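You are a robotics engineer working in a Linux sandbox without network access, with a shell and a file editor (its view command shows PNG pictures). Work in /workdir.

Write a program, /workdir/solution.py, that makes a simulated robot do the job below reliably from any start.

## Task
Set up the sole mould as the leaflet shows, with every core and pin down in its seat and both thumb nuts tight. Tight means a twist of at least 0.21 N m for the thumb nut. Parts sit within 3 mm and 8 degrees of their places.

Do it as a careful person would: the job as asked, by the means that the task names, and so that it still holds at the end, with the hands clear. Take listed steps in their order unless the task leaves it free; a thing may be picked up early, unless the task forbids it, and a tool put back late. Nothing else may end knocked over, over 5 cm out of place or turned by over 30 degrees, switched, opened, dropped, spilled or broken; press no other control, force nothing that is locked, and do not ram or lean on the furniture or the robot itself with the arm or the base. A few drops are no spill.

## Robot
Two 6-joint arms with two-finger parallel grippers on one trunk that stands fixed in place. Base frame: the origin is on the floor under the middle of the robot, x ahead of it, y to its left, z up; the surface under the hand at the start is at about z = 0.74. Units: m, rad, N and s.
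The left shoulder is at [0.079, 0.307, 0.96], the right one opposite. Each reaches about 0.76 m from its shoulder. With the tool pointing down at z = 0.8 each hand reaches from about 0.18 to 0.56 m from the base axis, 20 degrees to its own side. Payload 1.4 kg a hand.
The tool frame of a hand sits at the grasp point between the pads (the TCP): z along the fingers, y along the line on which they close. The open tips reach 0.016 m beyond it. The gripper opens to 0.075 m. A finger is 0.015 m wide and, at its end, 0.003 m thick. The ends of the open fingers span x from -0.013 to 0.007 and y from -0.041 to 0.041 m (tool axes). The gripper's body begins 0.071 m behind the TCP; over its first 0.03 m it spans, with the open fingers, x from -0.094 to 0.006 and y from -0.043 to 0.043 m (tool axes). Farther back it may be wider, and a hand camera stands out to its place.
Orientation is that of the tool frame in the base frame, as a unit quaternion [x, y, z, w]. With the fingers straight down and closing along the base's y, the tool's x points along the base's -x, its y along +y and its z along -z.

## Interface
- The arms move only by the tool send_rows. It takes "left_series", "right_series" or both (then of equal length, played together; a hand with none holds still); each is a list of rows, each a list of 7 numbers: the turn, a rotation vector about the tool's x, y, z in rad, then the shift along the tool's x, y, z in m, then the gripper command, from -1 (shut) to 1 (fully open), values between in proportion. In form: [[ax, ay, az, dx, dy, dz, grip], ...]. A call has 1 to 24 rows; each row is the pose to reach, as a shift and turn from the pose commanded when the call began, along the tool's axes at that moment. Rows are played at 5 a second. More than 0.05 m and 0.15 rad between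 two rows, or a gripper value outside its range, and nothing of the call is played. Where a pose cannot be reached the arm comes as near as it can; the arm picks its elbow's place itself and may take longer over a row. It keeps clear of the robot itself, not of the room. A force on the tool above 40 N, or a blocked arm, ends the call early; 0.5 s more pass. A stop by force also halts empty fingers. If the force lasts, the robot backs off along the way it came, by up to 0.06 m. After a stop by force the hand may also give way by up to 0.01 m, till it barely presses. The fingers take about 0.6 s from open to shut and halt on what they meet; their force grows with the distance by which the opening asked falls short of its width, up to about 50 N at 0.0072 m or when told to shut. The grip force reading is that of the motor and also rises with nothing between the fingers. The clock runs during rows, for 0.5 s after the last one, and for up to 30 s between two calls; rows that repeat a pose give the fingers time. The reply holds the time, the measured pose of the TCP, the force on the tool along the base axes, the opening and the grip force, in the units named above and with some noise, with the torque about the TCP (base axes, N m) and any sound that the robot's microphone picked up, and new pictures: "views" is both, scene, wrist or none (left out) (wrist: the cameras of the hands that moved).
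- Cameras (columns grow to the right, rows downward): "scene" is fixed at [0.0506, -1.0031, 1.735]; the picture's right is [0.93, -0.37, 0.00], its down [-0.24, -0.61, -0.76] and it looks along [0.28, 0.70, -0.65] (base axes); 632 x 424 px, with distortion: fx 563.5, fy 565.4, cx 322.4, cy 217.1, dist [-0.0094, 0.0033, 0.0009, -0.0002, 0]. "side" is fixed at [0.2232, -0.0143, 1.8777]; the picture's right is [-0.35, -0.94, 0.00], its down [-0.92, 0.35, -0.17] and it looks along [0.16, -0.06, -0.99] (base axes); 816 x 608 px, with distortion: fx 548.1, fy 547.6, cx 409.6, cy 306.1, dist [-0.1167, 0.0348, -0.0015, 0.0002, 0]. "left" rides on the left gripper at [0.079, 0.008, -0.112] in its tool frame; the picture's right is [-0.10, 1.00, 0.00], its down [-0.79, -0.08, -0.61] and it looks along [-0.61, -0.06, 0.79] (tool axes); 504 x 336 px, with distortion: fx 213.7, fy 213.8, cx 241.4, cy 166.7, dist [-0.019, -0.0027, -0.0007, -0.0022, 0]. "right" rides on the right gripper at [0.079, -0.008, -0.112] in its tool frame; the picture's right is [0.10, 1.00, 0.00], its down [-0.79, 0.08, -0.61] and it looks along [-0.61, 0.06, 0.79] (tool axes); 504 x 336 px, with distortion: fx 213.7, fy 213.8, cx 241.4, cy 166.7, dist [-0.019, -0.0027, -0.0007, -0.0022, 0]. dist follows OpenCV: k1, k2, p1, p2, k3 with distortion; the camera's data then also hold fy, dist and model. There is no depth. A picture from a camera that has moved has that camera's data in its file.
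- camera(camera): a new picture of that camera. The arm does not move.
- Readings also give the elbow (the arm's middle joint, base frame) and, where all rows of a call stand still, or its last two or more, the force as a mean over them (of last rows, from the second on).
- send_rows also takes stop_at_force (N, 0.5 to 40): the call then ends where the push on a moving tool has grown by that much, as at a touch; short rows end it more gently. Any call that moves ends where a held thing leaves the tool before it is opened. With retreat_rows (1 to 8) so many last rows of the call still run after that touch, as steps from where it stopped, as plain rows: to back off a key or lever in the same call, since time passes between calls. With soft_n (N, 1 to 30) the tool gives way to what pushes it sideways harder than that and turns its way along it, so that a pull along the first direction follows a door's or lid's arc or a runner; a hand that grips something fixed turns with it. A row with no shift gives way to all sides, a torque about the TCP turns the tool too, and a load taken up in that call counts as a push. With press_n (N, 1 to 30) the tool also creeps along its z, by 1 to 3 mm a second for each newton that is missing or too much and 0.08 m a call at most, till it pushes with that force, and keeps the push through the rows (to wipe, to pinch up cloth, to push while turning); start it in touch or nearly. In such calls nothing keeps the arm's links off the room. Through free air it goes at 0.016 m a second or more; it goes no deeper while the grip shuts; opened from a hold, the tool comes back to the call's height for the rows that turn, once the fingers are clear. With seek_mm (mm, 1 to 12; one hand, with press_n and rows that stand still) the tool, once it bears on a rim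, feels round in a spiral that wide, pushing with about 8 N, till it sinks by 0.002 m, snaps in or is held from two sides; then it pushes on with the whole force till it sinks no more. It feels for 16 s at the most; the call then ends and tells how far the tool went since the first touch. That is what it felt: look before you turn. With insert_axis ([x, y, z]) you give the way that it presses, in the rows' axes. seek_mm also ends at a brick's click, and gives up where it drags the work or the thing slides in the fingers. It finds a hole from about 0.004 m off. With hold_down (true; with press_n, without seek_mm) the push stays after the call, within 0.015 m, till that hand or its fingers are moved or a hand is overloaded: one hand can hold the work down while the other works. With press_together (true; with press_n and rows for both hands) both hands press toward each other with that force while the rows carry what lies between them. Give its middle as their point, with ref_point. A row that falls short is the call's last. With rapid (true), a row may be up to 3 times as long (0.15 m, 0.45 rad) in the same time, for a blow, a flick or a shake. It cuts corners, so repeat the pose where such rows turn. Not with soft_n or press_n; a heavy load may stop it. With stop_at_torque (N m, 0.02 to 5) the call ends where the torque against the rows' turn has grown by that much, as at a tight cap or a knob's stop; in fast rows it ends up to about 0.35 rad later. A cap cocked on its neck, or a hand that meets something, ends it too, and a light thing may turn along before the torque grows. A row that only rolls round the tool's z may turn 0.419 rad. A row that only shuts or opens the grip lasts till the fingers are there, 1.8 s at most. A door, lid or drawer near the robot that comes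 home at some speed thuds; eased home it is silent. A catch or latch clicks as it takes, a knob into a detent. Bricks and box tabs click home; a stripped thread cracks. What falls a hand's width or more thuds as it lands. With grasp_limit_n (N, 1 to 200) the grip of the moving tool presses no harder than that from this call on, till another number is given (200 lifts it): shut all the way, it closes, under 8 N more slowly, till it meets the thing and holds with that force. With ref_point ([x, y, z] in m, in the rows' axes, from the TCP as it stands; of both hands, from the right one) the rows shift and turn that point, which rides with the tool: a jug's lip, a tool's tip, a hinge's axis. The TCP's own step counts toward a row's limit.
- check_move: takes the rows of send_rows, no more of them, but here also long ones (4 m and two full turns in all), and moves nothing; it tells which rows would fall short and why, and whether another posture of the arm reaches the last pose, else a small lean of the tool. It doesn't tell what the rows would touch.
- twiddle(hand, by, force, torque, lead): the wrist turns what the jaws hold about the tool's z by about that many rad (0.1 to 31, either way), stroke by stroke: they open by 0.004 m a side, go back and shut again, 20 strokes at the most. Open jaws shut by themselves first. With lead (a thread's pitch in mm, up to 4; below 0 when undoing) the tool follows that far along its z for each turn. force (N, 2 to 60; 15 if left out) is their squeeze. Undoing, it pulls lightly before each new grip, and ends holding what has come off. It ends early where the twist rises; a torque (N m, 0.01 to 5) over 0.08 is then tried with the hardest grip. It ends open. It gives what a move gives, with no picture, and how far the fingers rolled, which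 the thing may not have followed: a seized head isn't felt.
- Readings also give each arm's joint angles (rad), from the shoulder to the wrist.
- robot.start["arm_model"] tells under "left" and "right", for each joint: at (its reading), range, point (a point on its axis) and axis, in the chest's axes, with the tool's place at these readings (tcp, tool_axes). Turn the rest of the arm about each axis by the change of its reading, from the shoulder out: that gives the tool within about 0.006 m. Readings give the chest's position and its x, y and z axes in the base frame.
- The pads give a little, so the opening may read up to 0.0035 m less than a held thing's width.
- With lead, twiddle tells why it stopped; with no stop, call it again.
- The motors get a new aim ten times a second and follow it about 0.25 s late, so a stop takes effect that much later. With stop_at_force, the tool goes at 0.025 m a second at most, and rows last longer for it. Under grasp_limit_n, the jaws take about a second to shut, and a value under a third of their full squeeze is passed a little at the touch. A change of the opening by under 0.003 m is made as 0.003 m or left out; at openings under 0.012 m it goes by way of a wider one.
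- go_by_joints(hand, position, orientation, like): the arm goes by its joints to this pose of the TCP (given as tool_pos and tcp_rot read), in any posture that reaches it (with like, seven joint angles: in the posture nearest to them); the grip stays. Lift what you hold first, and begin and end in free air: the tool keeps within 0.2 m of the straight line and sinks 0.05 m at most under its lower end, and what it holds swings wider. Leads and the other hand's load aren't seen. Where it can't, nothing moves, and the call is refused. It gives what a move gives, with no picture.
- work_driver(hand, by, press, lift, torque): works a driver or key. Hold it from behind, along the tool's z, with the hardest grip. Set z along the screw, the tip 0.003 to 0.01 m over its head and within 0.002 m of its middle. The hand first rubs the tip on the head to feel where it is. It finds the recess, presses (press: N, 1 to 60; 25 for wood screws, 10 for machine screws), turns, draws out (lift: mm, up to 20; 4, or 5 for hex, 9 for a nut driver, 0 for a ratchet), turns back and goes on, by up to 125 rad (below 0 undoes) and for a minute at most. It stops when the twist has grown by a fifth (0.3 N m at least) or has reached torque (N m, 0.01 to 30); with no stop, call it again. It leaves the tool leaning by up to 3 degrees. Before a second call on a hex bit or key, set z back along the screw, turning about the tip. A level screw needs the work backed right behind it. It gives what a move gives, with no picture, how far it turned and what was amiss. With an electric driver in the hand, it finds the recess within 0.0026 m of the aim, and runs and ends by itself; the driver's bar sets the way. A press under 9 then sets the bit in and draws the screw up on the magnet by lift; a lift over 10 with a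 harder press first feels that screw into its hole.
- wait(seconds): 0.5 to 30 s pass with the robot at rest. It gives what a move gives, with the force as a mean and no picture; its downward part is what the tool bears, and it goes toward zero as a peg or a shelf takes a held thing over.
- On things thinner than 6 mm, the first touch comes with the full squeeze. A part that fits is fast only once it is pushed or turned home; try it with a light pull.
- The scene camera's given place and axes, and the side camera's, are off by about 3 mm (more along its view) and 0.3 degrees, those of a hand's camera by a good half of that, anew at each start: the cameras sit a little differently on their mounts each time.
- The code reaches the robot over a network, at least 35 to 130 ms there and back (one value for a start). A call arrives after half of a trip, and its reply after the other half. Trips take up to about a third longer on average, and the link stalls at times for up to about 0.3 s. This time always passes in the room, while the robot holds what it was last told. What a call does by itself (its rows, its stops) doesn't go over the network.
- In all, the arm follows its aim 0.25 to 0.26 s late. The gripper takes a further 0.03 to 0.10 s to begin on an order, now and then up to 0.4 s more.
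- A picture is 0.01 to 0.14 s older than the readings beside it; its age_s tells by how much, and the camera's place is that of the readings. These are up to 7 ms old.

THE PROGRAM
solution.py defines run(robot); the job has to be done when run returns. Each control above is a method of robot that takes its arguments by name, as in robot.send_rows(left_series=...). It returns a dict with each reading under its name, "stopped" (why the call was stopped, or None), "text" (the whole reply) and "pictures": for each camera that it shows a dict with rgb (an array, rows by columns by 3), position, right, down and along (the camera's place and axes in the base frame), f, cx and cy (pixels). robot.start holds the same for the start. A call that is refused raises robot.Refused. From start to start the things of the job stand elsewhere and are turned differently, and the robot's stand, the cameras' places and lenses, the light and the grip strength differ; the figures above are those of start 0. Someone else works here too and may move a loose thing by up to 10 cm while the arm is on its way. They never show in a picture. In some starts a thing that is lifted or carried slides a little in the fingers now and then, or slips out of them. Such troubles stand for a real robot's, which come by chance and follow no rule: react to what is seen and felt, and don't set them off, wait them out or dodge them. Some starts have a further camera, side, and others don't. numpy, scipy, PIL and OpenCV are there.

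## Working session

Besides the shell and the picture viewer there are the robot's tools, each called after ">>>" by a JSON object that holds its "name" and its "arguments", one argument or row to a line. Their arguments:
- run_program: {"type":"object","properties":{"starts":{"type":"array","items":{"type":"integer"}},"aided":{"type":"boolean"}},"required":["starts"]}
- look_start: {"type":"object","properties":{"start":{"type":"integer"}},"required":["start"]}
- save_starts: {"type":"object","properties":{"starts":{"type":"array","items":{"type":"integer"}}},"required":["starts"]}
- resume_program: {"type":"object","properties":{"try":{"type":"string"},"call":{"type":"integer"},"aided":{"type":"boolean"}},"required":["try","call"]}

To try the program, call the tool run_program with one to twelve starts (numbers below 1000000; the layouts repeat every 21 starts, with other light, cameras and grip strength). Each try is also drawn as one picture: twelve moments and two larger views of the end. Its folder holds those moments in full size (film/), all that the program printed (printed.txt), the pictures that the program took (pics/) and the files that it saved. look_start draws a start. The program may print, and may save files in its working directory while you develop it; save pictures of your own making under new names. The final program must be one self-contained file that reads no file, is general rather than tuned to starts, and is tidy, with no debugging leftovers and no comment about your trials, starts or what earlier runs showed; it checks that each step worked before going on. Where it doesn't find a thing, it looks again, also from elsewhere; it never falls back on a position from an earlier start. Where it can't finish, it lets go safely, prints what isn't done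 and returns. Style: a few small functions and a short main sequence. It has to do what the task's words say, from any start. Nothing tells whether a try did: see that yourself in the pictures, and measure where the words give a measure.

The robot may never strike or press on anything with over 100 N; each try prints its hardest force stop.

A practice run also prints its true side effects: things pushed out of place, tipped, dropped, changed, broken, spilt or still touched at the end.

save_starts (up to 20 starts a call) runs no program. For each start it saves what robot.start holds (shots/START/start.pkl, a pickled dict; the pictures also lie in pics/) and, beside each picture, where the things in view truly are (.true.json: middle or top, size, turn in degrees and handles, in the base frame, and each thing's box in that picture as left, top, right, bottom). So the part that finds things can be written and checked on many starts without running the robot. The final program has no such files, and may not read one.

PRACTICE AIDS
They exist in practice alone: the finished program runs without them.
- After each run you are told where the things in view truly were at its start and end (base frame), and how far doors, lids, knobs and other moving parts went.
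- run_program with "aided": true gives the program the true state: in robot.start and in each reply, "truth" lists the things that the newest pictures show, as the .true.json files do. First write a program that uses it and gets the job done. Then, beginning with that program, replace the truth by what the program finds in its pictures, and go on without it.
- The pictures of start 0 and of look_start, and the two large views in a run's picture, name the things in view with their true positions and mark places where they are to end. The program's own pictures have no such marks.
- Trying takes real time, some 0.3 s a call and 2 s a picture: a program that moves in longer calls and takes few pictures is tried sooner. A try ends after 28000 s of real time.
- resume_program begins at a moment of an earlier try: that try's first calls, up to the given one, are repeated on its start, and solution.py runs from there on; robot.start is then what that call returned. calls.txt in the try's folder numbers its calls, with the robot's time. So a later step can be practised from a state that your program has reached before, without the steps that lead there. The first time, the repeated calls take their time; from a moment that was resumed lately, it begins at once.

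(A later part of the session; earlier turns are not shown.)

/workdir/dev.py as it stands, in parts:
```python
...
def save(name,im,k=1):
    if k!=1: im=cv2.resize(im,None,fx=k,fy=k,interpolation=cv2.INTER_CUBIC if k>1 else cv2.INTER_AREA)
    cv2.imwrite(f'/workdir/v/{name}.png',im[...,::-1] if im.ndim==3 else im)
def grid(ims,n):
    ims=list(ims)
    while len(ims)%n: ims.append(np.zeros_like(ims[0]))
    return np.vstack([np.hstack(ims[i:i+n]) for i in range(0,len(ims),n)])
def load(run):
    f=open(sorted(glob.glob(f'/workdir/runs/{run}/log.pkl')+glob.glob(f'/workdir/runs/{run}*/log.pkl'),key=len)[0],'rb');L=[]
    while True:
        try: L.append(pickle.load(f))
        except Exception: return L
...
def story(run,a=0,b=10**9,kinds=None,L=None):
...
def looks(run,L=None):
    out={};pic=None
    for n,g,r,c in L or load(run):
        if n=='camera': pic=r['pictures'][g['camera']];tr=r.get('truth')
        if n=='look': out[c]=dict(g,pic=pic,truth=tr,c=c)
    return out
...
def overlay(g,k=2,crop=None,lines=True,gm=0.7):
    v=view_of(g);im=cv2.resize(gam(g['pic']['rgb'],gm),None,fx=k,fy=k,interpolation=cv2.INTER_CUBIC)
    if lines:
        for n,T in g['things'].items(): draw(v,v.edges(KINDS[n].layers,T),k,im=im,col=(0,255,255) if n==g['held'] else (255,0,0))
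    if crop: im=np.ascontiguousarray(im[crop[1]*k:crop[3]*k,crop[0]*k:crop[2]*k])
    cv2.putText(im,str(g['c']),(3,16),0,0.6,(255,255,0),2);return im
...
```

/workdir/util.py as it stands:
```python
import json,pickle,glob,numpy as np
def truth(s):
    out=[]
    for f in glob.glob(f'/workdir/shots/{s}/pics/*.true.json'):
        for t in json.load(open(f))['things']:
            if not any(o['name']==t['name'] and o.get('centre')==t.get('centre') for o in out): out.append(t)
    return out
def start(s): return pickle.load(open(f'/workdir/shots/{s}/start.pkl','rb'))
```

```bash
cd /workdir; python3 - <<'E'
exec(open('dev.py').read())
L=load('010_start4')
story(None,27,72,'plan trouble lowered pushed miss trim inhand took state',L)
story(None,243,283,'plan trouble lowered pushed miss trim took state',L)
LK=looks(None,L)
cs=[37,42,68,86,132,136,261,281,327]
save('a',grid([overlay(LK[min(LK,key=lambda k:abs(k-c))],2,(80,0,400,240)) for c in cs],3))
E
```

```text
27 plan right heel core left lean 22 head 90 cost 1.2 True
28 state l [386.3 294.6 840.3] q [-72 237 581 480 254 -784] lag [-8 -23 19 -25 22 12] 59.2
30 state l [386.6 295.8 794.9] q [-66 353 645 293 256 -783] lag [-3 26 21 -26 24 -14] 59.2
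32 state l [386.7 293.8 766.5] q [-71 436 675 180 261 -791] lag [-2 26 18 -22 20 -11] 59.2
33 trim error=[-0.4 -0.2 0.0 6.1 0.1 0.6]
34 state l [387.2 296.7 766.3] q [-68 435 674 180 261 -791] lag [-3 3 -2 -1 -0 -1] 40.1
35 took thing=right heel core local=[13.9 0.1 22.7] yaw -90 tilt 158.2
36 state l [387.3 294.9 789.3] q [-67 369 642 286 261 -791] lag [5 -34 -14 14 -3 3] 40.1
37 inhand thing=right heel core T=[383.4 291.7 763.4] yaw -49 tilt 1.3 share=0.987 length=154 d=[0.5 0.1 -1.0 -3.3 12.8 1.9]
38 state l [385.3 295.1 847.0] q [-68 230 545 534 260 -791] lag [1 -31 -23 18 -1 3] 40.1
39 state l [527.8 27.0 846.8] q [-555 1047 -790 976 184 -558] lag [-8 35 -34 19 -17 11] 40.1
40 inhand thing=right heel core T=[523.0 28.2 820.2] yaw -90 tilt 0.9 share=0.986 length=153 d=[0.0 -0.0 -0.1 -0.3 -3.0 -0.5]
41 state l [527.9 27.0 797.5] q [-556 1094 -691 837 187 -567] lag [-1 26 19 -36 -14 -9] 40.1
42 inhand thing=right heel core T=[523.1 27.5 772.8] yaw -89 tilt 1.1 share=0.983 length=153 d=[0.0 -0.1 -0.1 2.1 -0.4 -0.5]
42 trim error=[3.4 -4.2 4.2 -11.4 -15.3 -6.9]
43 state l [532.6 25.4 798.3] q [-551 1085 -674 803 177 -557] lag [-3 6 -17 24 3 -8] 40.1
44 inhand thing=right heel core T=[526.5 23.4 772.8] yaw -90 tilt 0.4 share=0.986 length=155 d=[0.1 0.1 -0.2 -0.2 2.2 0.3]
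44 trim error=[0.0 -0.2 4.2 7.5 -1.8 5.7]
45 state l [528.1 23.7 796.3] q [-553 1082 -663 803 177 -559] lag [2 1 -14 4 -2 0] 40.1
46 inhand thing=right heel core T=[523.8 24.7 771.3] yaw -90 tilt 0.7 share=0.98 length=155 d=[-0.1 -0.0 0.0 -0.3 3.1 0.1]
46 trim error=[2.7 -1.5 5.7 2.8 -12.1 4.9]
47 state l [528.4 23.8 796.6] q [-555 1082 -663 803 177 -559] lag [2 -4 -2 -2 -1 1] 40.1
48 inhand thing=right heel core T=[523.8 24.6 771.2] yaw -90 tilt 0.9 share=0.985 length=155 d=[0.0 -0.0 -0.0 1.0 2.8 -0.1]
48 trim error=[2.7 -1.5 5.8 4.0 -14.4 4.6]
49 state l [529.8 26.3 798.9] q [-553 1073 -653 798 176 -559] lag [-2 4 -9 1 0 1] 40.1
50 inhand thing=right heel core T=[523.8 24.9 773.2] yaw -90 tilt 0.4 share=0.988 length=155 d=[-0.0 0.0 0.2 1.4 -10.5 0.4]
50 trim error=[2.7 -1.8 3.8 7.2 -1.5 6.0]
51 state l [528.5 24.1 798.6] q [-553 1073 -653 798 176 -561] lag [1 -2 -1 -3 -0 3] 40.1
52 inhand thing=right heel core T=[523.6 24.5 773.3] yaw -90 tilt 0.6 share=0.989 length=155 d=[0.1 0.0 -0.1 0.9 1.7 0.5]
52 trim error=[2.9 -1.4 3.7 9.4 -2.4 3.0]
53 state l [533.0 20.9 801.4] q [-556 1082 -679 801 177 -558] lag [2 -12 28 -8 -1 -1] 40.1
54 inhand thing=right heel core T=[528.7 21.6 776.6] yaw -90 tilt 0.9 share=0.983 length=155 d=[0.1 0.0 -0.2 -1.3 3.6 -0.1]
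54 trim error=[-2.2 1.5 0.4 13.8 6.5 7.2]
55 state l [528.8 25.5 804.8] q [-555 1082 -694 842 175 -557] lag [-0 2 12 -35 1 -0] 40.1
56 inhand thing=right heel core T=[523.4 24.9 779.4] yaw -90 tilt 0.6 share=0.987 length=155 d=[-0.1 -0.0 0.2 0.8 -6.5 1.1]
56 trim error=[3.1 -1.8 -2.4 0.8 -9.6 8.9]
57 state l [533.9 22.8 798.4] q [-555 1095 -695 812 176 -556] lag [-1 -8 -3 21 -1 -1] 40.1
58 inhand thing=right heel core T=[528.2 21.9 772.9] yaw -90 tilt 0.6 share=0.973 length=155 d=[0.1 0.0 -0.1 -0.6 4.4 -1.3]
58 trim error=[-1.7 1.1 4.1 9.7 1.5 7.8]
59 state l [529.1 24.9 800.2] q [-555 1090 -695 833 176 -557] lag [0 1 -1 -15 -1 0] 40.1
60 inhand thing=right heel core T=[523.8 24.5 775.3] yaw -90 tilt 0.6 share=0.992 length=155 d=[-0.1 0.0 0.1 -0.4 -3.1 0.9]
60 trim error=[2.6 -1.4 1.7 0.1 -10.7 8.6]
61 state l [530.3 23.7 798.2] q [-554 1090 -686 820 176 -565] lag [-0 0 -10 9 1 5] 40.1
62 inhand thing=right heel core T=[524.7 23.4 773.2] yaw -90 tilt 0.7 share=0.986 length=155 d=[0.1 0.0 -0.1 0.1 4.7 -0.3]
62 trim error=[1.8 -0.4 3.8 7.0 -10.7 -0.6]
63 state l [530.8 22.4 801.5] q [-556 1087 -691 823 178 -571] lag [2 0 4 -3 -1 3] 40.1
64 inhand thing=right heel core T=[526.2 22.5 776.2] yaw -89 tilt 0.5 share=0.976 length=155 d=[-0.0 -0.0 0.0 -0.2 -3.8 -0.3]
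64 trim error=[0.3 0.5 0.8 9.1 -1.0 -6.9]
65 state l [532.2 24.7 801.6] q [-553 1087 -691 822 178 -562] lag [-2 2 -3 1 -0 -5] 40.1
66 state l [529.7 25.8 792.0] q [-554 1107 -691 822 178 -562] lag [1 41 2 2 -1 0] 40.1
66 lowered thing=right heel core error=[1.1 -1.9 -1.4 -3.9 -15.5 0.2]
68 state l [529.4 25.2 792.5] q [-552 1105 -689 819 177 -561] lag [-1 13 17 -13 -1 0] 40.1
69 pushed thing=right heel core error=[1.7 -0.7 -1.6 -1.3 -15.8 3.1]
70 state l [529.0 24.8 792.2] q [-552 1104 -689 820 178 -561] lag [0 1 0 -1 -2 0] 52.4
72 state l [530.3 25.0 838.6] q [-550 1072 -818 976 176 -560] lag [-0 -36 -19 25 -1 2] 52.4
243 state l [352.0 1.4 837.6] q [-784 655 -77 847 124 -813] lag [1 -35 -17 25 -1 7] 66.0
243 plan right toe core right lean 31 head 90 cost 1.8 True
244 state l [297.3 425.0 930.7] q [400 152 292 1124 4 402] lag [8 -20 12 26 -22 12] 66.0
245 state r [344.9 3.9 844.0] q [908 448 274 475 -406 766] lag [9 31 38 -47 -31 3] 75.1
247 state r [346.3 5.7 798.3] q [907 549 331 319 -406 767] lag [2 33 40 -48 -31 -23] 75.1
249 state r [347.0 5.3 770.2] q [910 614 363 215 -407 767] lag [6 38 32 -38 -31 -22] 75.1
250 trim error=[-0.5 -3.4 -4.8 -15.2 -9.7 5.2]
251 state r [347.4 3.6 767.4] q [908 622 359 220 -410 770] lag [2 0 3 -5 -2 -6] 75.1
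252 trim error=[-0.4 -1.8 -1.9 -5.7 -12.2 7.9]
253 state r [346.4 3.0 767.1] q [908 622 357 226 -411 773] lag [0 0 1 -6 1 -4] 54.1
254 took thing=right toe core local=[7.0 0.0 27.1] yaw -91 tilt 149.8
255 state r [342.4 -3.2 788.2] q [907 570 328 344 -412 777] lag [-0 -38 -12 -15 1 -4] 54.1
257 state r [338.4 -7.7 845.2] q [902 458 233 586 -405 776] lag [1 -41 -15 -5 -4 -3] 54.1
258 state r [619.1 -116.4 836.0] q [342 1207 -1039 930 -174 243] lag [-4 -11 37 -35 11 -26] 54.1
260 state r [619.5 -113.9 799.2] q [348 1194 -868 760 -180 240] lag [6 -38 21 -47 -23 -18] 54.1
261 trim error=[7.5 2.1 5.2 4.5 -37.2 2.0]
262 state r [619.7 -116.6 799.1] q [343 1194 -867 763 -174 237] lag [4 -4 -0 -17 -6 -2] 54.1
263 trim error=[8.4 2.4 5.1 5.6 -44.6 -2.0]
264 state r [618.5 -114.5 798.9] q [343 1194 -865 764 -173 239] lag [1 1 -7 -14 -3 -2] 54.1
265 trim error=[9.1 2.3 5.0 5.5 -44.9 -0.7]
266 state r [620.8 -114.7 800.3] q [343 1194 -873 763 -176 239] lag [1 -39 8 -52 -20 0] 54.1
267 trim error=[7.3 1.7 3.4 4.5 -40.0 -0.4]
268 state r [620.8 -114.5 799.0] q [343 1194 -864 755 -176 243] lag [0 1 -13 -3 -2 -4] 54.1
269 trim error=[6.6 1.8 5.2 3.7 -33.2 4.8]
270 state r [618.7 -115.8 799.0] q [342 1194 -867 766 -174 238] lag [1 -2 2 -23 -2 -1] 54.1
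271 trim error=[8.7 2.8 4.7 6.8 -45.1 1.3]
272 state r [619.8 -115.4 802.3] q [342 1193 -880 777 -174 237] lag [1 -33 8 -62 -1 -17] 54.1
273 trim error=[8.5 2.8 1.7 7.5 -44.6 2.6]
274 state r [624.0 -113.3 807.4] q [342 1198 -901 776 -174 237] lag [0 -3 17 -54 -1 -16] 54.1
275 trim error=[3.1 1.1 -3.5 2.1 -24.8 2.9]
276 state r [627.9 -111.3 800.1] q [343 1213 -899 748 -175 241] lag [-1 -9 -6 21 1 -5] 54.1
277 trim error=[-0.8 -0.5 4.1 -3.5 -14.6 5.1]
278 state r [620.7 -114.3 799.0] q [344 1202 -880 765 -175 239] lag [-1 7 -21 -13 0 -0] 54.1
279 trim error=[6.6 2.2 5.1 5.3 -40.1 0.9]
280 state r [624.7 -115.0 795.0] q [342 1188 -827 703 -172 234] lag [2 13 -56 52 -3 2] 54.1
281 trim error=[2.8 0.5 8.7 -7.3 -74.5 -8.2]
282 state r [624.1 -112.9 793.5] q [341 1174 -796 677 -173 248] lag [0 6 -32 26 -1 -12] 54.1
283 trim error=[2.6 0.4 8.6 -8.1 -63.9 -5.7]
```

View /workdir/v/a.png

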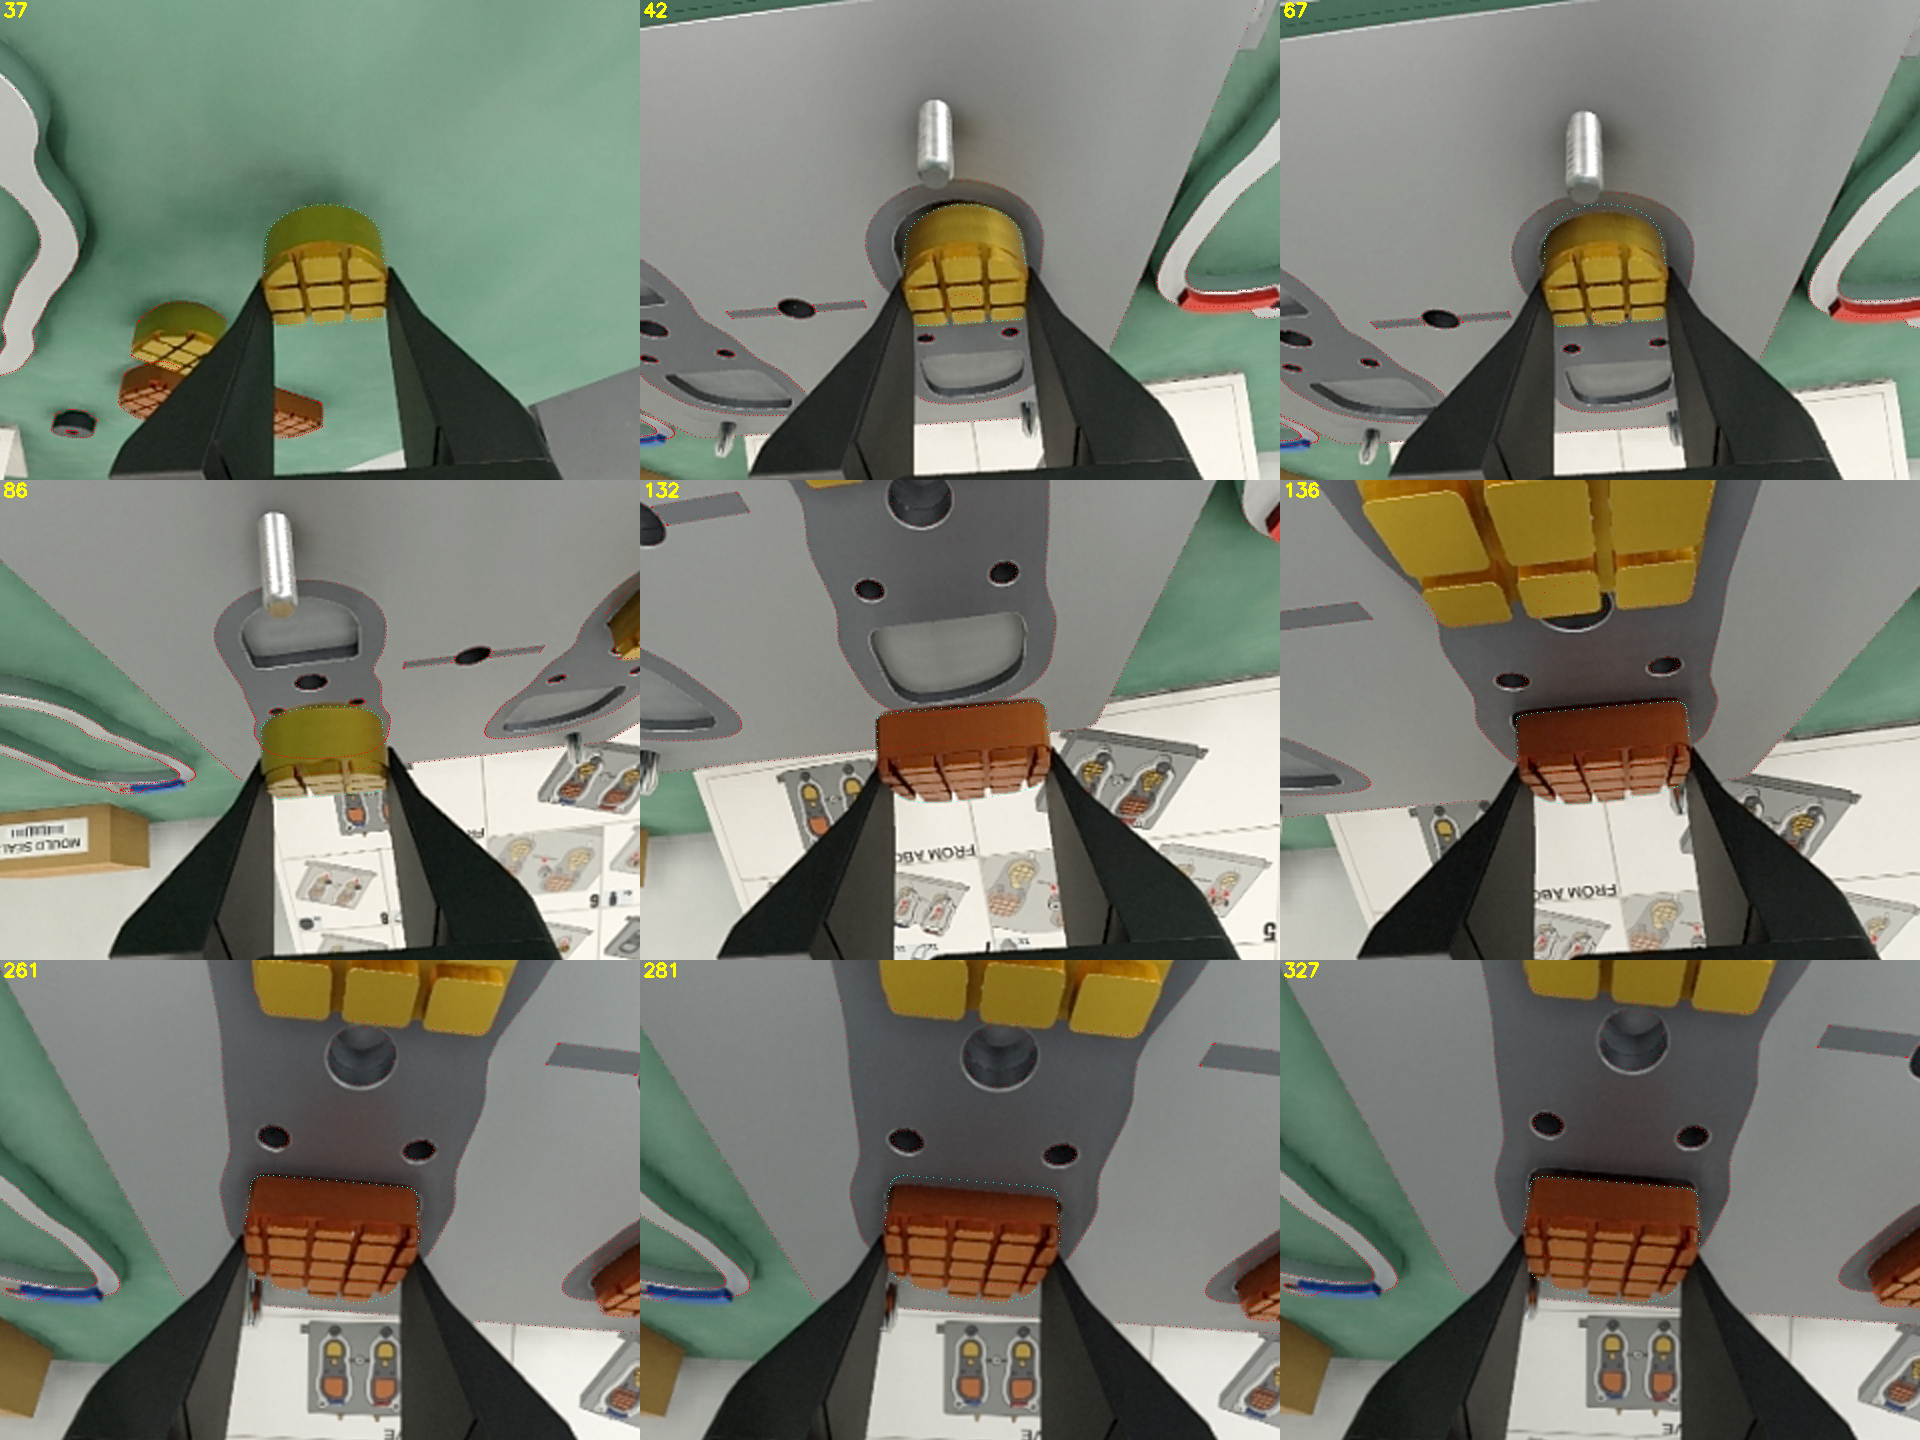

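```bash
cd /workdir; ls; wc -l src/*.py; cat build.sh; cat src/kin.py src/log.py src/shapes.py
```

```text
build.sh
dev.py
ed.py
exp
kin0.py
old
pics
runs
shots
solution.py
src
start0
util.py
v
  164 src/arm.py
  376 src/job.py
  141 src/kin.py
   39 src/log.py
  110 src/plan.py
  151 src/shapes.py
  225 src/vision.py
  196 src/world.py
 1402 total
#!/bin/bash
cd /workdir
cat src/kin.py src/log.py src/shapes.py src/vision.py src/world.py src/arm.py src/plan.py src/job.py $1 > solution.py
python3 -c "import ast;ast.parse(open('solution.py').read())" && wc -l solution.py
"""Sets up the sole mould: cores, stamps, pins, bush, rings and thumb nuts, in the leaflet's order.

Parts are found by matching their outlines in the pictures. The same matches teach a Kalman filter how far each
hand lies from where it is read. The soft joints are driven with their friction and their load allowed for.
"""
from dataclasses import dataclass, replace
from functools import lru_cache
from itertools import product

import cv2
import numpy as np
from scipy import fft
from scipy.spatial.transform import Rotation

UP = np.array([0.0, 0.0, 1.0])
DEG = np.pi / 180
TABLE = 0.74


class Trouble(Exception):
    """A step did not work."""


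# ---------------------------------------------------------------- poses and kinematics

def rot(v):
    return cv2.Rodrigues(np.asarray(v, float))[0]


def rotvec(R):
    return Rotation.from_matrix(R).as_rotvec()


def pose(p=(0, 0, 0), R=np.eye(3)):
    T = np.eye(4)
    T[:3, :3], T[:3, 3] = R, p
    return T


def flat(x=0.0, y=0.0, z=0.0, yaw=0.0):
    return pose([x, y, z], rot(UP * yaw))


def yaw_of(T):
    return np.arctan2(T[1, 0], T[0, 0])


def inv(T):
    return pose(-T[:3, :3].T @ T[:3, 3], T[:3, :3].T)


def apply(T, points):
    return np.asarray(points, float) @ T[:3, :3].T + T[:3, 3]


def twist(x, centre):
    """The motion of a shift x[:3] and a turn x[3:] about a centre."""
    R = rot(x[3:])
    return pose(centre + x[:3] - R @ centre, R)


def difference(A, B):
    """The shift and turn, in the base frame, from pose B to pose A."""
    return np.r_[A[:3, 3] - B[:3, 3], rotvec(A[:3, :3] @ B[:3, :3].T)]


def lever(offset):
    """Refers a small shift and turn to a point that lies this far off."""
    M = np.eye(6)
    M[:3, 3:] = np.cross(np.eye(3), offset).T
    return M


def tool_turn(heading, lean):
    """Tool axes with level jaws: the fingers lean from straight down toward the heading."""
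    return rot([0, 0, heading]) @ rot([0, np.pi - lean, 0])


SIDE = {"left": 1, "right": -1}
UPPER, FORE, FORE_BEND = 0.264, np.hypot(0.245, 0.06), np.arctan2(0.06, 0.245)
LINKS = np.array([[0.06, 0.3, 0.96], [0.02, 0, 0], [0, 0, UPPER], [0.245, 0, 0.06], [0.074, 0, 0], [0, 0, 0]])
AXES = np.eye(3)[[2, 1, 1, 1, 2, 0]]
FLANGE = pose([0.1663, 0, -0.044], rot([0, np.pi / 2, 0]))
Q_MIN = np.array([-2.0, -1.5, -1.29, -1.535, -1.535, -2.059])
Q_MAX = np.array([2.0, 2.05, 1.48, 1.535, 1.535, 2.059])


def joints_from_reading(hand, angles):
    a, s = angles, SIDE[hand]
    return np.array([-s * a[0], a[1], a[3] - np.pi / 2, a[4], s * (a[5] - np.pi / 2), -s * a[6]])


def joint_frames(hand, q):
    T, frames = np.eye(4), []
    for link, axis, angle in zip(LINKS * [1, SIDE[hand], 1], AXES, q):
        T = T @ pose(link, rot(axis * angle))
        frames.append(T)
    return np.array(frames)


def forward(hand, q):
    return joint_frames(hand, q)[-1] @ FLANGE


def inverse(hand, T):
    """Joint angles for a tool pose; the elbow comes out straight where the pose is too far off."""
    W = T @ inv(FLANGE)
    p = W[:3, 3] - LINKS[0] * [1, SIDE[hand], 1]
    yaw = np.arctan2(p[1], p[0])
    R = rot([0, 0, -yaw]) @ W[:3, :3]
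    pitch = np.arctan2(-R[2, 0], R[0, 0])
    r = np.hypot(p[0], p[1]) - LINKS[1, 0] - LINKS[4, 0] * np.cos(pitch)
    z = p[2] + LINKS[4, 0] * np.sin(pitch)
    bend = np.arccos(np.clip((r * r + z * z - UPPER ** 2 - FORE ** 2) / (2 * UPPER * FORE), -1, 1))
    shoulder = np.arctan2(r, z) - np.arctan2(FORE * np.sin(bend), UPPER + FORE * np.cos(bend))
    elbow = bend - np.pi / 2 + FORE_BEND
    swing = np.arcsin(np.clip(R[1, 0], -1, 1))
    return np.array([yaw, shoulder, elbow, pitch - shoulder - elbow, swing, np.arctan2(-R[1, 2], R[1, 1])])


def leeway(q):
    """How far the joints are from the nearest end of their range."""
    return min(np.min(q - Q_MIN), np.min(Q_MAX - q))


def jacobian(hand, q, point):
    """Columns: how each joint shifts a point that rides with the tool, and turns the tool."""
    frames = joint_frames(hand, q)
    axes = np.einsum("kij,kj->ki", frames[:, :3, :3], AXES)
    return np.vstack([np.cross(axes, point - frames[:, :3, 3]).T, axes.T])


def read_joints(hand, reply):
    """The joint angles, refined by the finer readings of the tool and the elbow."""
    q = joints_from_reading(hand, reply[hand + "_joint angles"])
    T, elbow = forward(hand, q), joint_frames(hand, q)[2, :3, 3]
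    read = pose(reply[hand + "_tool_pos"], Rotation.from_quat(reply[hand + "_tcp_rot"]).as_matrix())
    A = np.vstack([np.eye(6), jacobian(hand, q, T[:3, 3]), jacobian(hand, q, elbow)[:3] * [1, 1, 0, 0, 0, 0]])
    b = np.r_[np.zeros(6), difference(read, T), reply[hand + "_elbow"] - elbow]
    weight = np.repeat([1, 1, 5, 1, 5], 3)
    return q + np.linalg.lstsq(A * weight[:, None], b * weight, rcond=None)[0]


import pickle
import time as _time
_LOG = []


class Logged:
    def __init__(self, robot):
        self._r = robot
        self.start = robot.start
        self.Refused = robot.Refused
        self._f = open("log.pkl", "wb")
        self.count = 0
        self.note("start", {}, robot.start)

    def note(self, name, args, reply=None):
        pickle.dump((name, args, reply, self.count), self._f)
        self._f.flush()

    def __getattr__(self, name):
        fn = getattr(self._r, name)

        def call(**args):
            reply = fn(**args)
            self.count += 1
            self.note(name, args, reply)
            return reply
        return call


def logged(robot):
    _LOG.append(Logged(robot))
    return _LOG[-1]


def note(name, **args):
    if _LOG:
        _LOG[-1].note(name, args)


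# ---------------------------------------------------------------- the parts

def curve(mm):
    """A smooth closed outline along control points in millimetres."""
    p = np.reshape(mm, (-1, 2)) / 1000
    t = np.arange(4)[:, None, None] / 4
    weights = [(1 - t) ** 3, 3 * t ** 3 - 6 * t ** 2 + 4, -3 * t ** 3 + 3 * t ** 2 + 3 * t + 1, t ** 3]
    return sum(w / 6 * np.roll(p, 1 - k, 0) for k, w in enumerate(weights)).swapaxes(0, 1).reshape(-1, 2)


def circle(radius, x=0.0, y=0.0):
    """A round outline, from millimetres."""
    a = np.linspace(0, 2 * np.pi, 16 if radius < 8 else 32, endpoint=False)
    return (np.c_[np.cos(a), np.sin(a)] * radius + [x, y]) / 1000


def box(width, length, corner, x=0.0, y=0.0):
    """A box outline with round corners, from millimetres."""
    a = np.linspace(0, np.pi / 2, 5) + np.arange(4)[:, None] * np.pi / 2
    signs = np.array([[[1, 1]], [[-1, 1]], [[-1, -1]], [[1, -1]]])
    arcs = np.dstack([np.cos(a), np.sin(a)]) * corner + signs * [width / 2 - corner, length / 2 - corner]
    sides = [np.linspace(p, q, int(np.hypot(*(q - p)) / 4) + 3)[1:-1] for p, q in zip(arcs[:, -1], np.roll(arcs[:, 0], -1, 0))]
    return (np.vstack([np.vstack(pair) for pair in zip(arcs, sides)]) + [x, y]) / 1000


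def mirrored(outline):
    return (outline * [-1, 1])[::-1]


def lifted(outline, z):
    return np.c_[outline, np.full(len(outline), z)]


@dataclass
class Layer:
    """A slab of a part. Its ink is a mix of colours that is higher inside the outlines than outside.
    Without walls only the rim of its top face is looked for."""
    outlines: list
    bottom: float
    top: float
    ink: tuple
    walls: bool = True

    def __post_init__(self):
        rows = []
        for line in self.outlines:
            along = lifted(np.roll(line, -1, 0) - np.roll(line, 1, 0), 0) / 2
            out = np.cross(along, UP) / np.linalg.norm(along, axis=1)[:, None]
            up, rise = UP + 0 * out, (self.top - self.bottom) / 7
            lines = [(self.top, along, out, up, -up)]
            if self.walls:
                faces = out + np.roll(out, 1, 0), out + np.roll(out, -1, 0)
                lines = [(self.top, along, out + up, up, out), (self.bottom, along, out - up, -up, out)]
                lines += [(self.bottom + rise * (k + 0.5), up * rise, out, *faces) for k in range(7)]
            rows += [np.hstack([lifted(line, z), step, away, self.ink + 0 * out, a, b]) for z, step, away, a, b in lines]
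        self.samples = np.vstack(rows)

    def contour(self, eye):
        """Edges as seen from a point: rows of place, step along the edge, outward direction and ink."""
        s = self.samples
        ray = eye - s[:, :3]
        return s[((ray * s[:, 12:15]).sum(1) > 0) != ((ray * s[:, 15:]).sum(1) > 0), :12]

    def mirrored(self):
        return replace(self, outlines=[mirrored(line) for line in self.outlines])

    def shifted(self, by):
        return replace(self, outlines=[line + by[:2] for line in self.outlines], bottom=self.bottom + by[2], top=self.top + by[2])


@dataclass(eq=False)
class Kind:
    """A sort of part, in its own frame: the origin is under its middle and y points to the toe."""
    layers: list
    grips: tuple = ()       # x, y, heading of the hand, width between the jaws
    tips: float = 0.0       # height of the fingertips on it
    depth: float = 0.0      # how far it goes down after it has met its seat
    mass: float = 0.0
    round: bool = False
    lead: tuple = (0, 0, 0)  # the point that meets the seat first
    twin: bool = False      # its mirror image looks much like it
    match: float = 0.75     # the share of its outline that has to show where it is found anew

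    def mirrored(self):
        grips = tuple((-x, y, np.pi - heading, width) for x, y, heading, width in self.grips)
        return replace(self, layers=[layer.mirrored() for layer in self.layers], grips=grips)


def across(x, y, heading, width):
    """The two grips at a place, from millimetres and degrees."""
    return tuple((x / 1000, y / 1000, (heading + half) * DEG, width / 1000) for half in (0, 180))


def all_round(width):
    return sum((across(0, 0, heading, width) for heading in range(0, 180, 15)), ())


def both_sides(*outlines):
    return [*outlines, *map(mirrored, outlines)]


UNSEEN, DARK, WARM, COOL = (0, 0, 0), (-0.33, -0.33, -0.33), (0.7, 0, -0.7), (-0.7, 0, 0.7)
GREY, SILVER, BLACK, SOOT = (0.9, -1.2, 0.3), (1.0, -0.3, 0), (0.2, -1.0, 0.3), (-0.9, -0.1, 0.3)
SOLE_X, STUD_Y, PLATE_TOP, RING_TOP, STUD_TOP = 68.9, -102.2, 0.032, 0.012, 0.0245
SOLE = curve([-0.2, -82.4, 9.6, -80.9, 18.5, -76.4, 25.4, -69.3, 29.9, -60.6, 31.1, -50.9, 30.9, -41.2, 30.7, -31.7,
              29.9, -22.2, 31.1, -12.7, 31.8, -3.2, 32, 6.3, 32.6, 15.8, 36.5, 24.6, 38.8, 33.9, 38.5, 43.6, 39, 53.1,
              38, 62.7, 33.8, 71.5, 27.5, 78.8, 19.6, 84.4, 10.8, 88.5, 1.5, 91, -8.1, 91.9, -17.9, 91.9, -27.2, 88.4,
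              -33.7, 80.9, -37.3, 71.6, -38.5, 62, -38.8, 52.4, -38.4, 42.8, -38.7, 33.3, -36.1, 24, -32.4, 15.1,
              -31.9, 5.6, -31.9, -4, -30.4, -13.5, -25.9, -22.5, -29.2, -31.9, -31.2, -41.3, -31, -50.9, -30, -60.5,
              -25.4, -69.3, -18.5, -76.3, -10, -80.7])
RING_RIM = curve([0, -119.9, 11, -116.3, 17.5, -106.9, 16.8, -95.5, 23.6, -87.1, 32.5, -80.7, 38.5, -71.7, 42.8, -61.7,
                  43.7, -50.8, 43.8, -40.2, 43.1, -29.6, 43, -19, 44.3, -8.5, 44.8, 2.1, 44.9, 12.7, 49.2, 22.5,
                  51.4, 33.1, 51.2, 44, 51.7, 54.7, 50.6, 65.5, 46.3, 75.5, 41.3, 84.9, 45.3, 95.4, 47.1, 107.3,
                  37.9, 116, 25.8, 116.1, 18.4, 106.8, 8.5, 103, -2.2, 105, -12.9, 105, -23.8, 104.3, -33.6, 99.7,
                  -41.5, 92.6, -46.8, 83.4, -50, 73.4, -51.3, 62.9, -51.5, 52.3, -51.1, 41.8, -51.3, 31.2, -48.3, 21.1,
                  -44.8, 11.1, -44.5, 0.2, -44.7, -10.5, -40, -20.5, -42.1, -31.3, -44.1, -41.8, -43.6, -52.4,
                  -42.5, -62.9, -38.2, -72.3, -32.4, -80.8, -23.6, -87.1, -16.8, -95.4, -17.4, -107.1, -11, -116.3])
HEEL_RIM = curve([0, -19.8, 8, -18.1, 14.9, -13.6, 19.2, -6.5, 20.2, 1.5, 20, 7.9, 20.1, 14.8, 19.5, 18, 15.8, 18.3,
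                  7.9, 18.2, 0, 18.3, -7.9, 18.2, -15.8, 18.3, -19.5, 18, -20.1, 14.8, -20, 7.9, -20.2, 1.5,
                  -19.2, -6.5, -14.9, -13.6, -8, -18.1])
TOE_RIM = curve([0, -26.8, 10.8, -26.7, 19.7, -26.8, 24.4, -26.4, 26.6, -20.9, 27, -11.8, 27.2, -2, 26.8, 6.9,
                 21.6, 15.2, 13.5, 20.8, 4, 25.5, -5.9, 26.9, -15, 27.4, -21.7, 23.7, -26.1, 15, -26.7, 4.9,
                 -26.6, -4.9, -26.6, -13.8, -26.1, -20.6, -24.4, -26.5, -18.7, -26.8, -9.8, -26.7])

PLATE = Kind([
    Layer([box(280.4, 256.5, 9)], 0, PLATE_TOP, GREY, False),
    Layer(both_sides(SOLE + [SOLE_X / 1000, 0], box(20.8, 5, 0.3, 18.4, -24.1)), 0.0324, 0.0324, DARK, False),
    Layer(both_sides(circle(3.72, SOLE_X - 20, 7.8), circle(3.72, SOLE_X + 20, 7.8), circle(6.85, SOLE_X, -18.2))
          + [circle(7.11, 0, -24.1)], PLATE_TOP, PLATE_TOP, DARK, False),
    Layer(both_sides(circle(4, SOLE_X, STUD_Y), circle(4.5, SOLE_X + 32.2, 101.7)), PLATE_TOP, PLATE_TOP + STUD_TOP, UNSEEN)],
    match=0.6)
RACK = Kind([
    Layer([box(74.3, 170.4, 4)], 0, 0.02, WARM, False),
    Layer(both_sides(circle(6.9, 20, -62), circle(3.8, 20, -18), circle(3.8, 20, 22)) + [circle(7.1, 0, 64)], 0.02, 0.02, DARK, False)],
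    match=0.6)
HEEL = Kind([Layer([HEEL_RIM], 0.002, 0.021, WARM)], across(0, 6, 90, 41) + across(0, 0, 0, 38), 0.01, 0.0065, 0.06)
TOE = Kind([Layer([TOE_RIM], 0.002, 0.019, WARM)], across(0, -4, 90, 55) + across(-8, 0, 0, 54), 0.009, 0.0065, 0.1, twin=True)
STAMP = Kind([Layer([circle(8.2)], 0.0145, 0.029, WARM), Layer([circle(6.5)], 0.002, 0.0145, WARM)],
             all_round(17), 0.017, 0.014, 0.045, True)
PIN = Kind([Layer([circle(5.65)], 0.0145, 0.03, SOOT), Layer([circle(3.5)], 0.0015, 0.0145, DARK)],
           all_round(12), 0.017, 0.014, 0.02, True)
BUSH = Kind([Layer([circle(13)], 0.028, 0.028, COOL, False), Layer([circle(3.5)], 0.028, 0.028, DARK, False),
             Layer([circle(13)], 0.014, 0.028, UNSEEN), Layer([circle(6.8)], 0.002, 0.014, UNSEEN)],
            all_round(26), 0.017, 0.014, 0.08, True)
RING = Kind([Layer([RING_RIM, SOLE[::-1], circle(4.6, 0, STUD_Y)[::-1], circle(5.2, 32.2, 101.7)[::-1]],
                   0, RING_TOP, SILVER, False)],
            across(37.3, -14, 86, 13), 0.0025, STUD_TOP, 0.27, False, (0, STUD_Y / 1000, 0))
NUT = Kind([Layer([circle(14.4)], 0.004, 0.015, BLACK), Layer([circle(8.5)], 0, 0.004, BLACK),
            Layer([circle(4)], 0.015, 0.015, DARK, False)], all_round(29.5), 0.004, 0.005, 0.045, True)
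```

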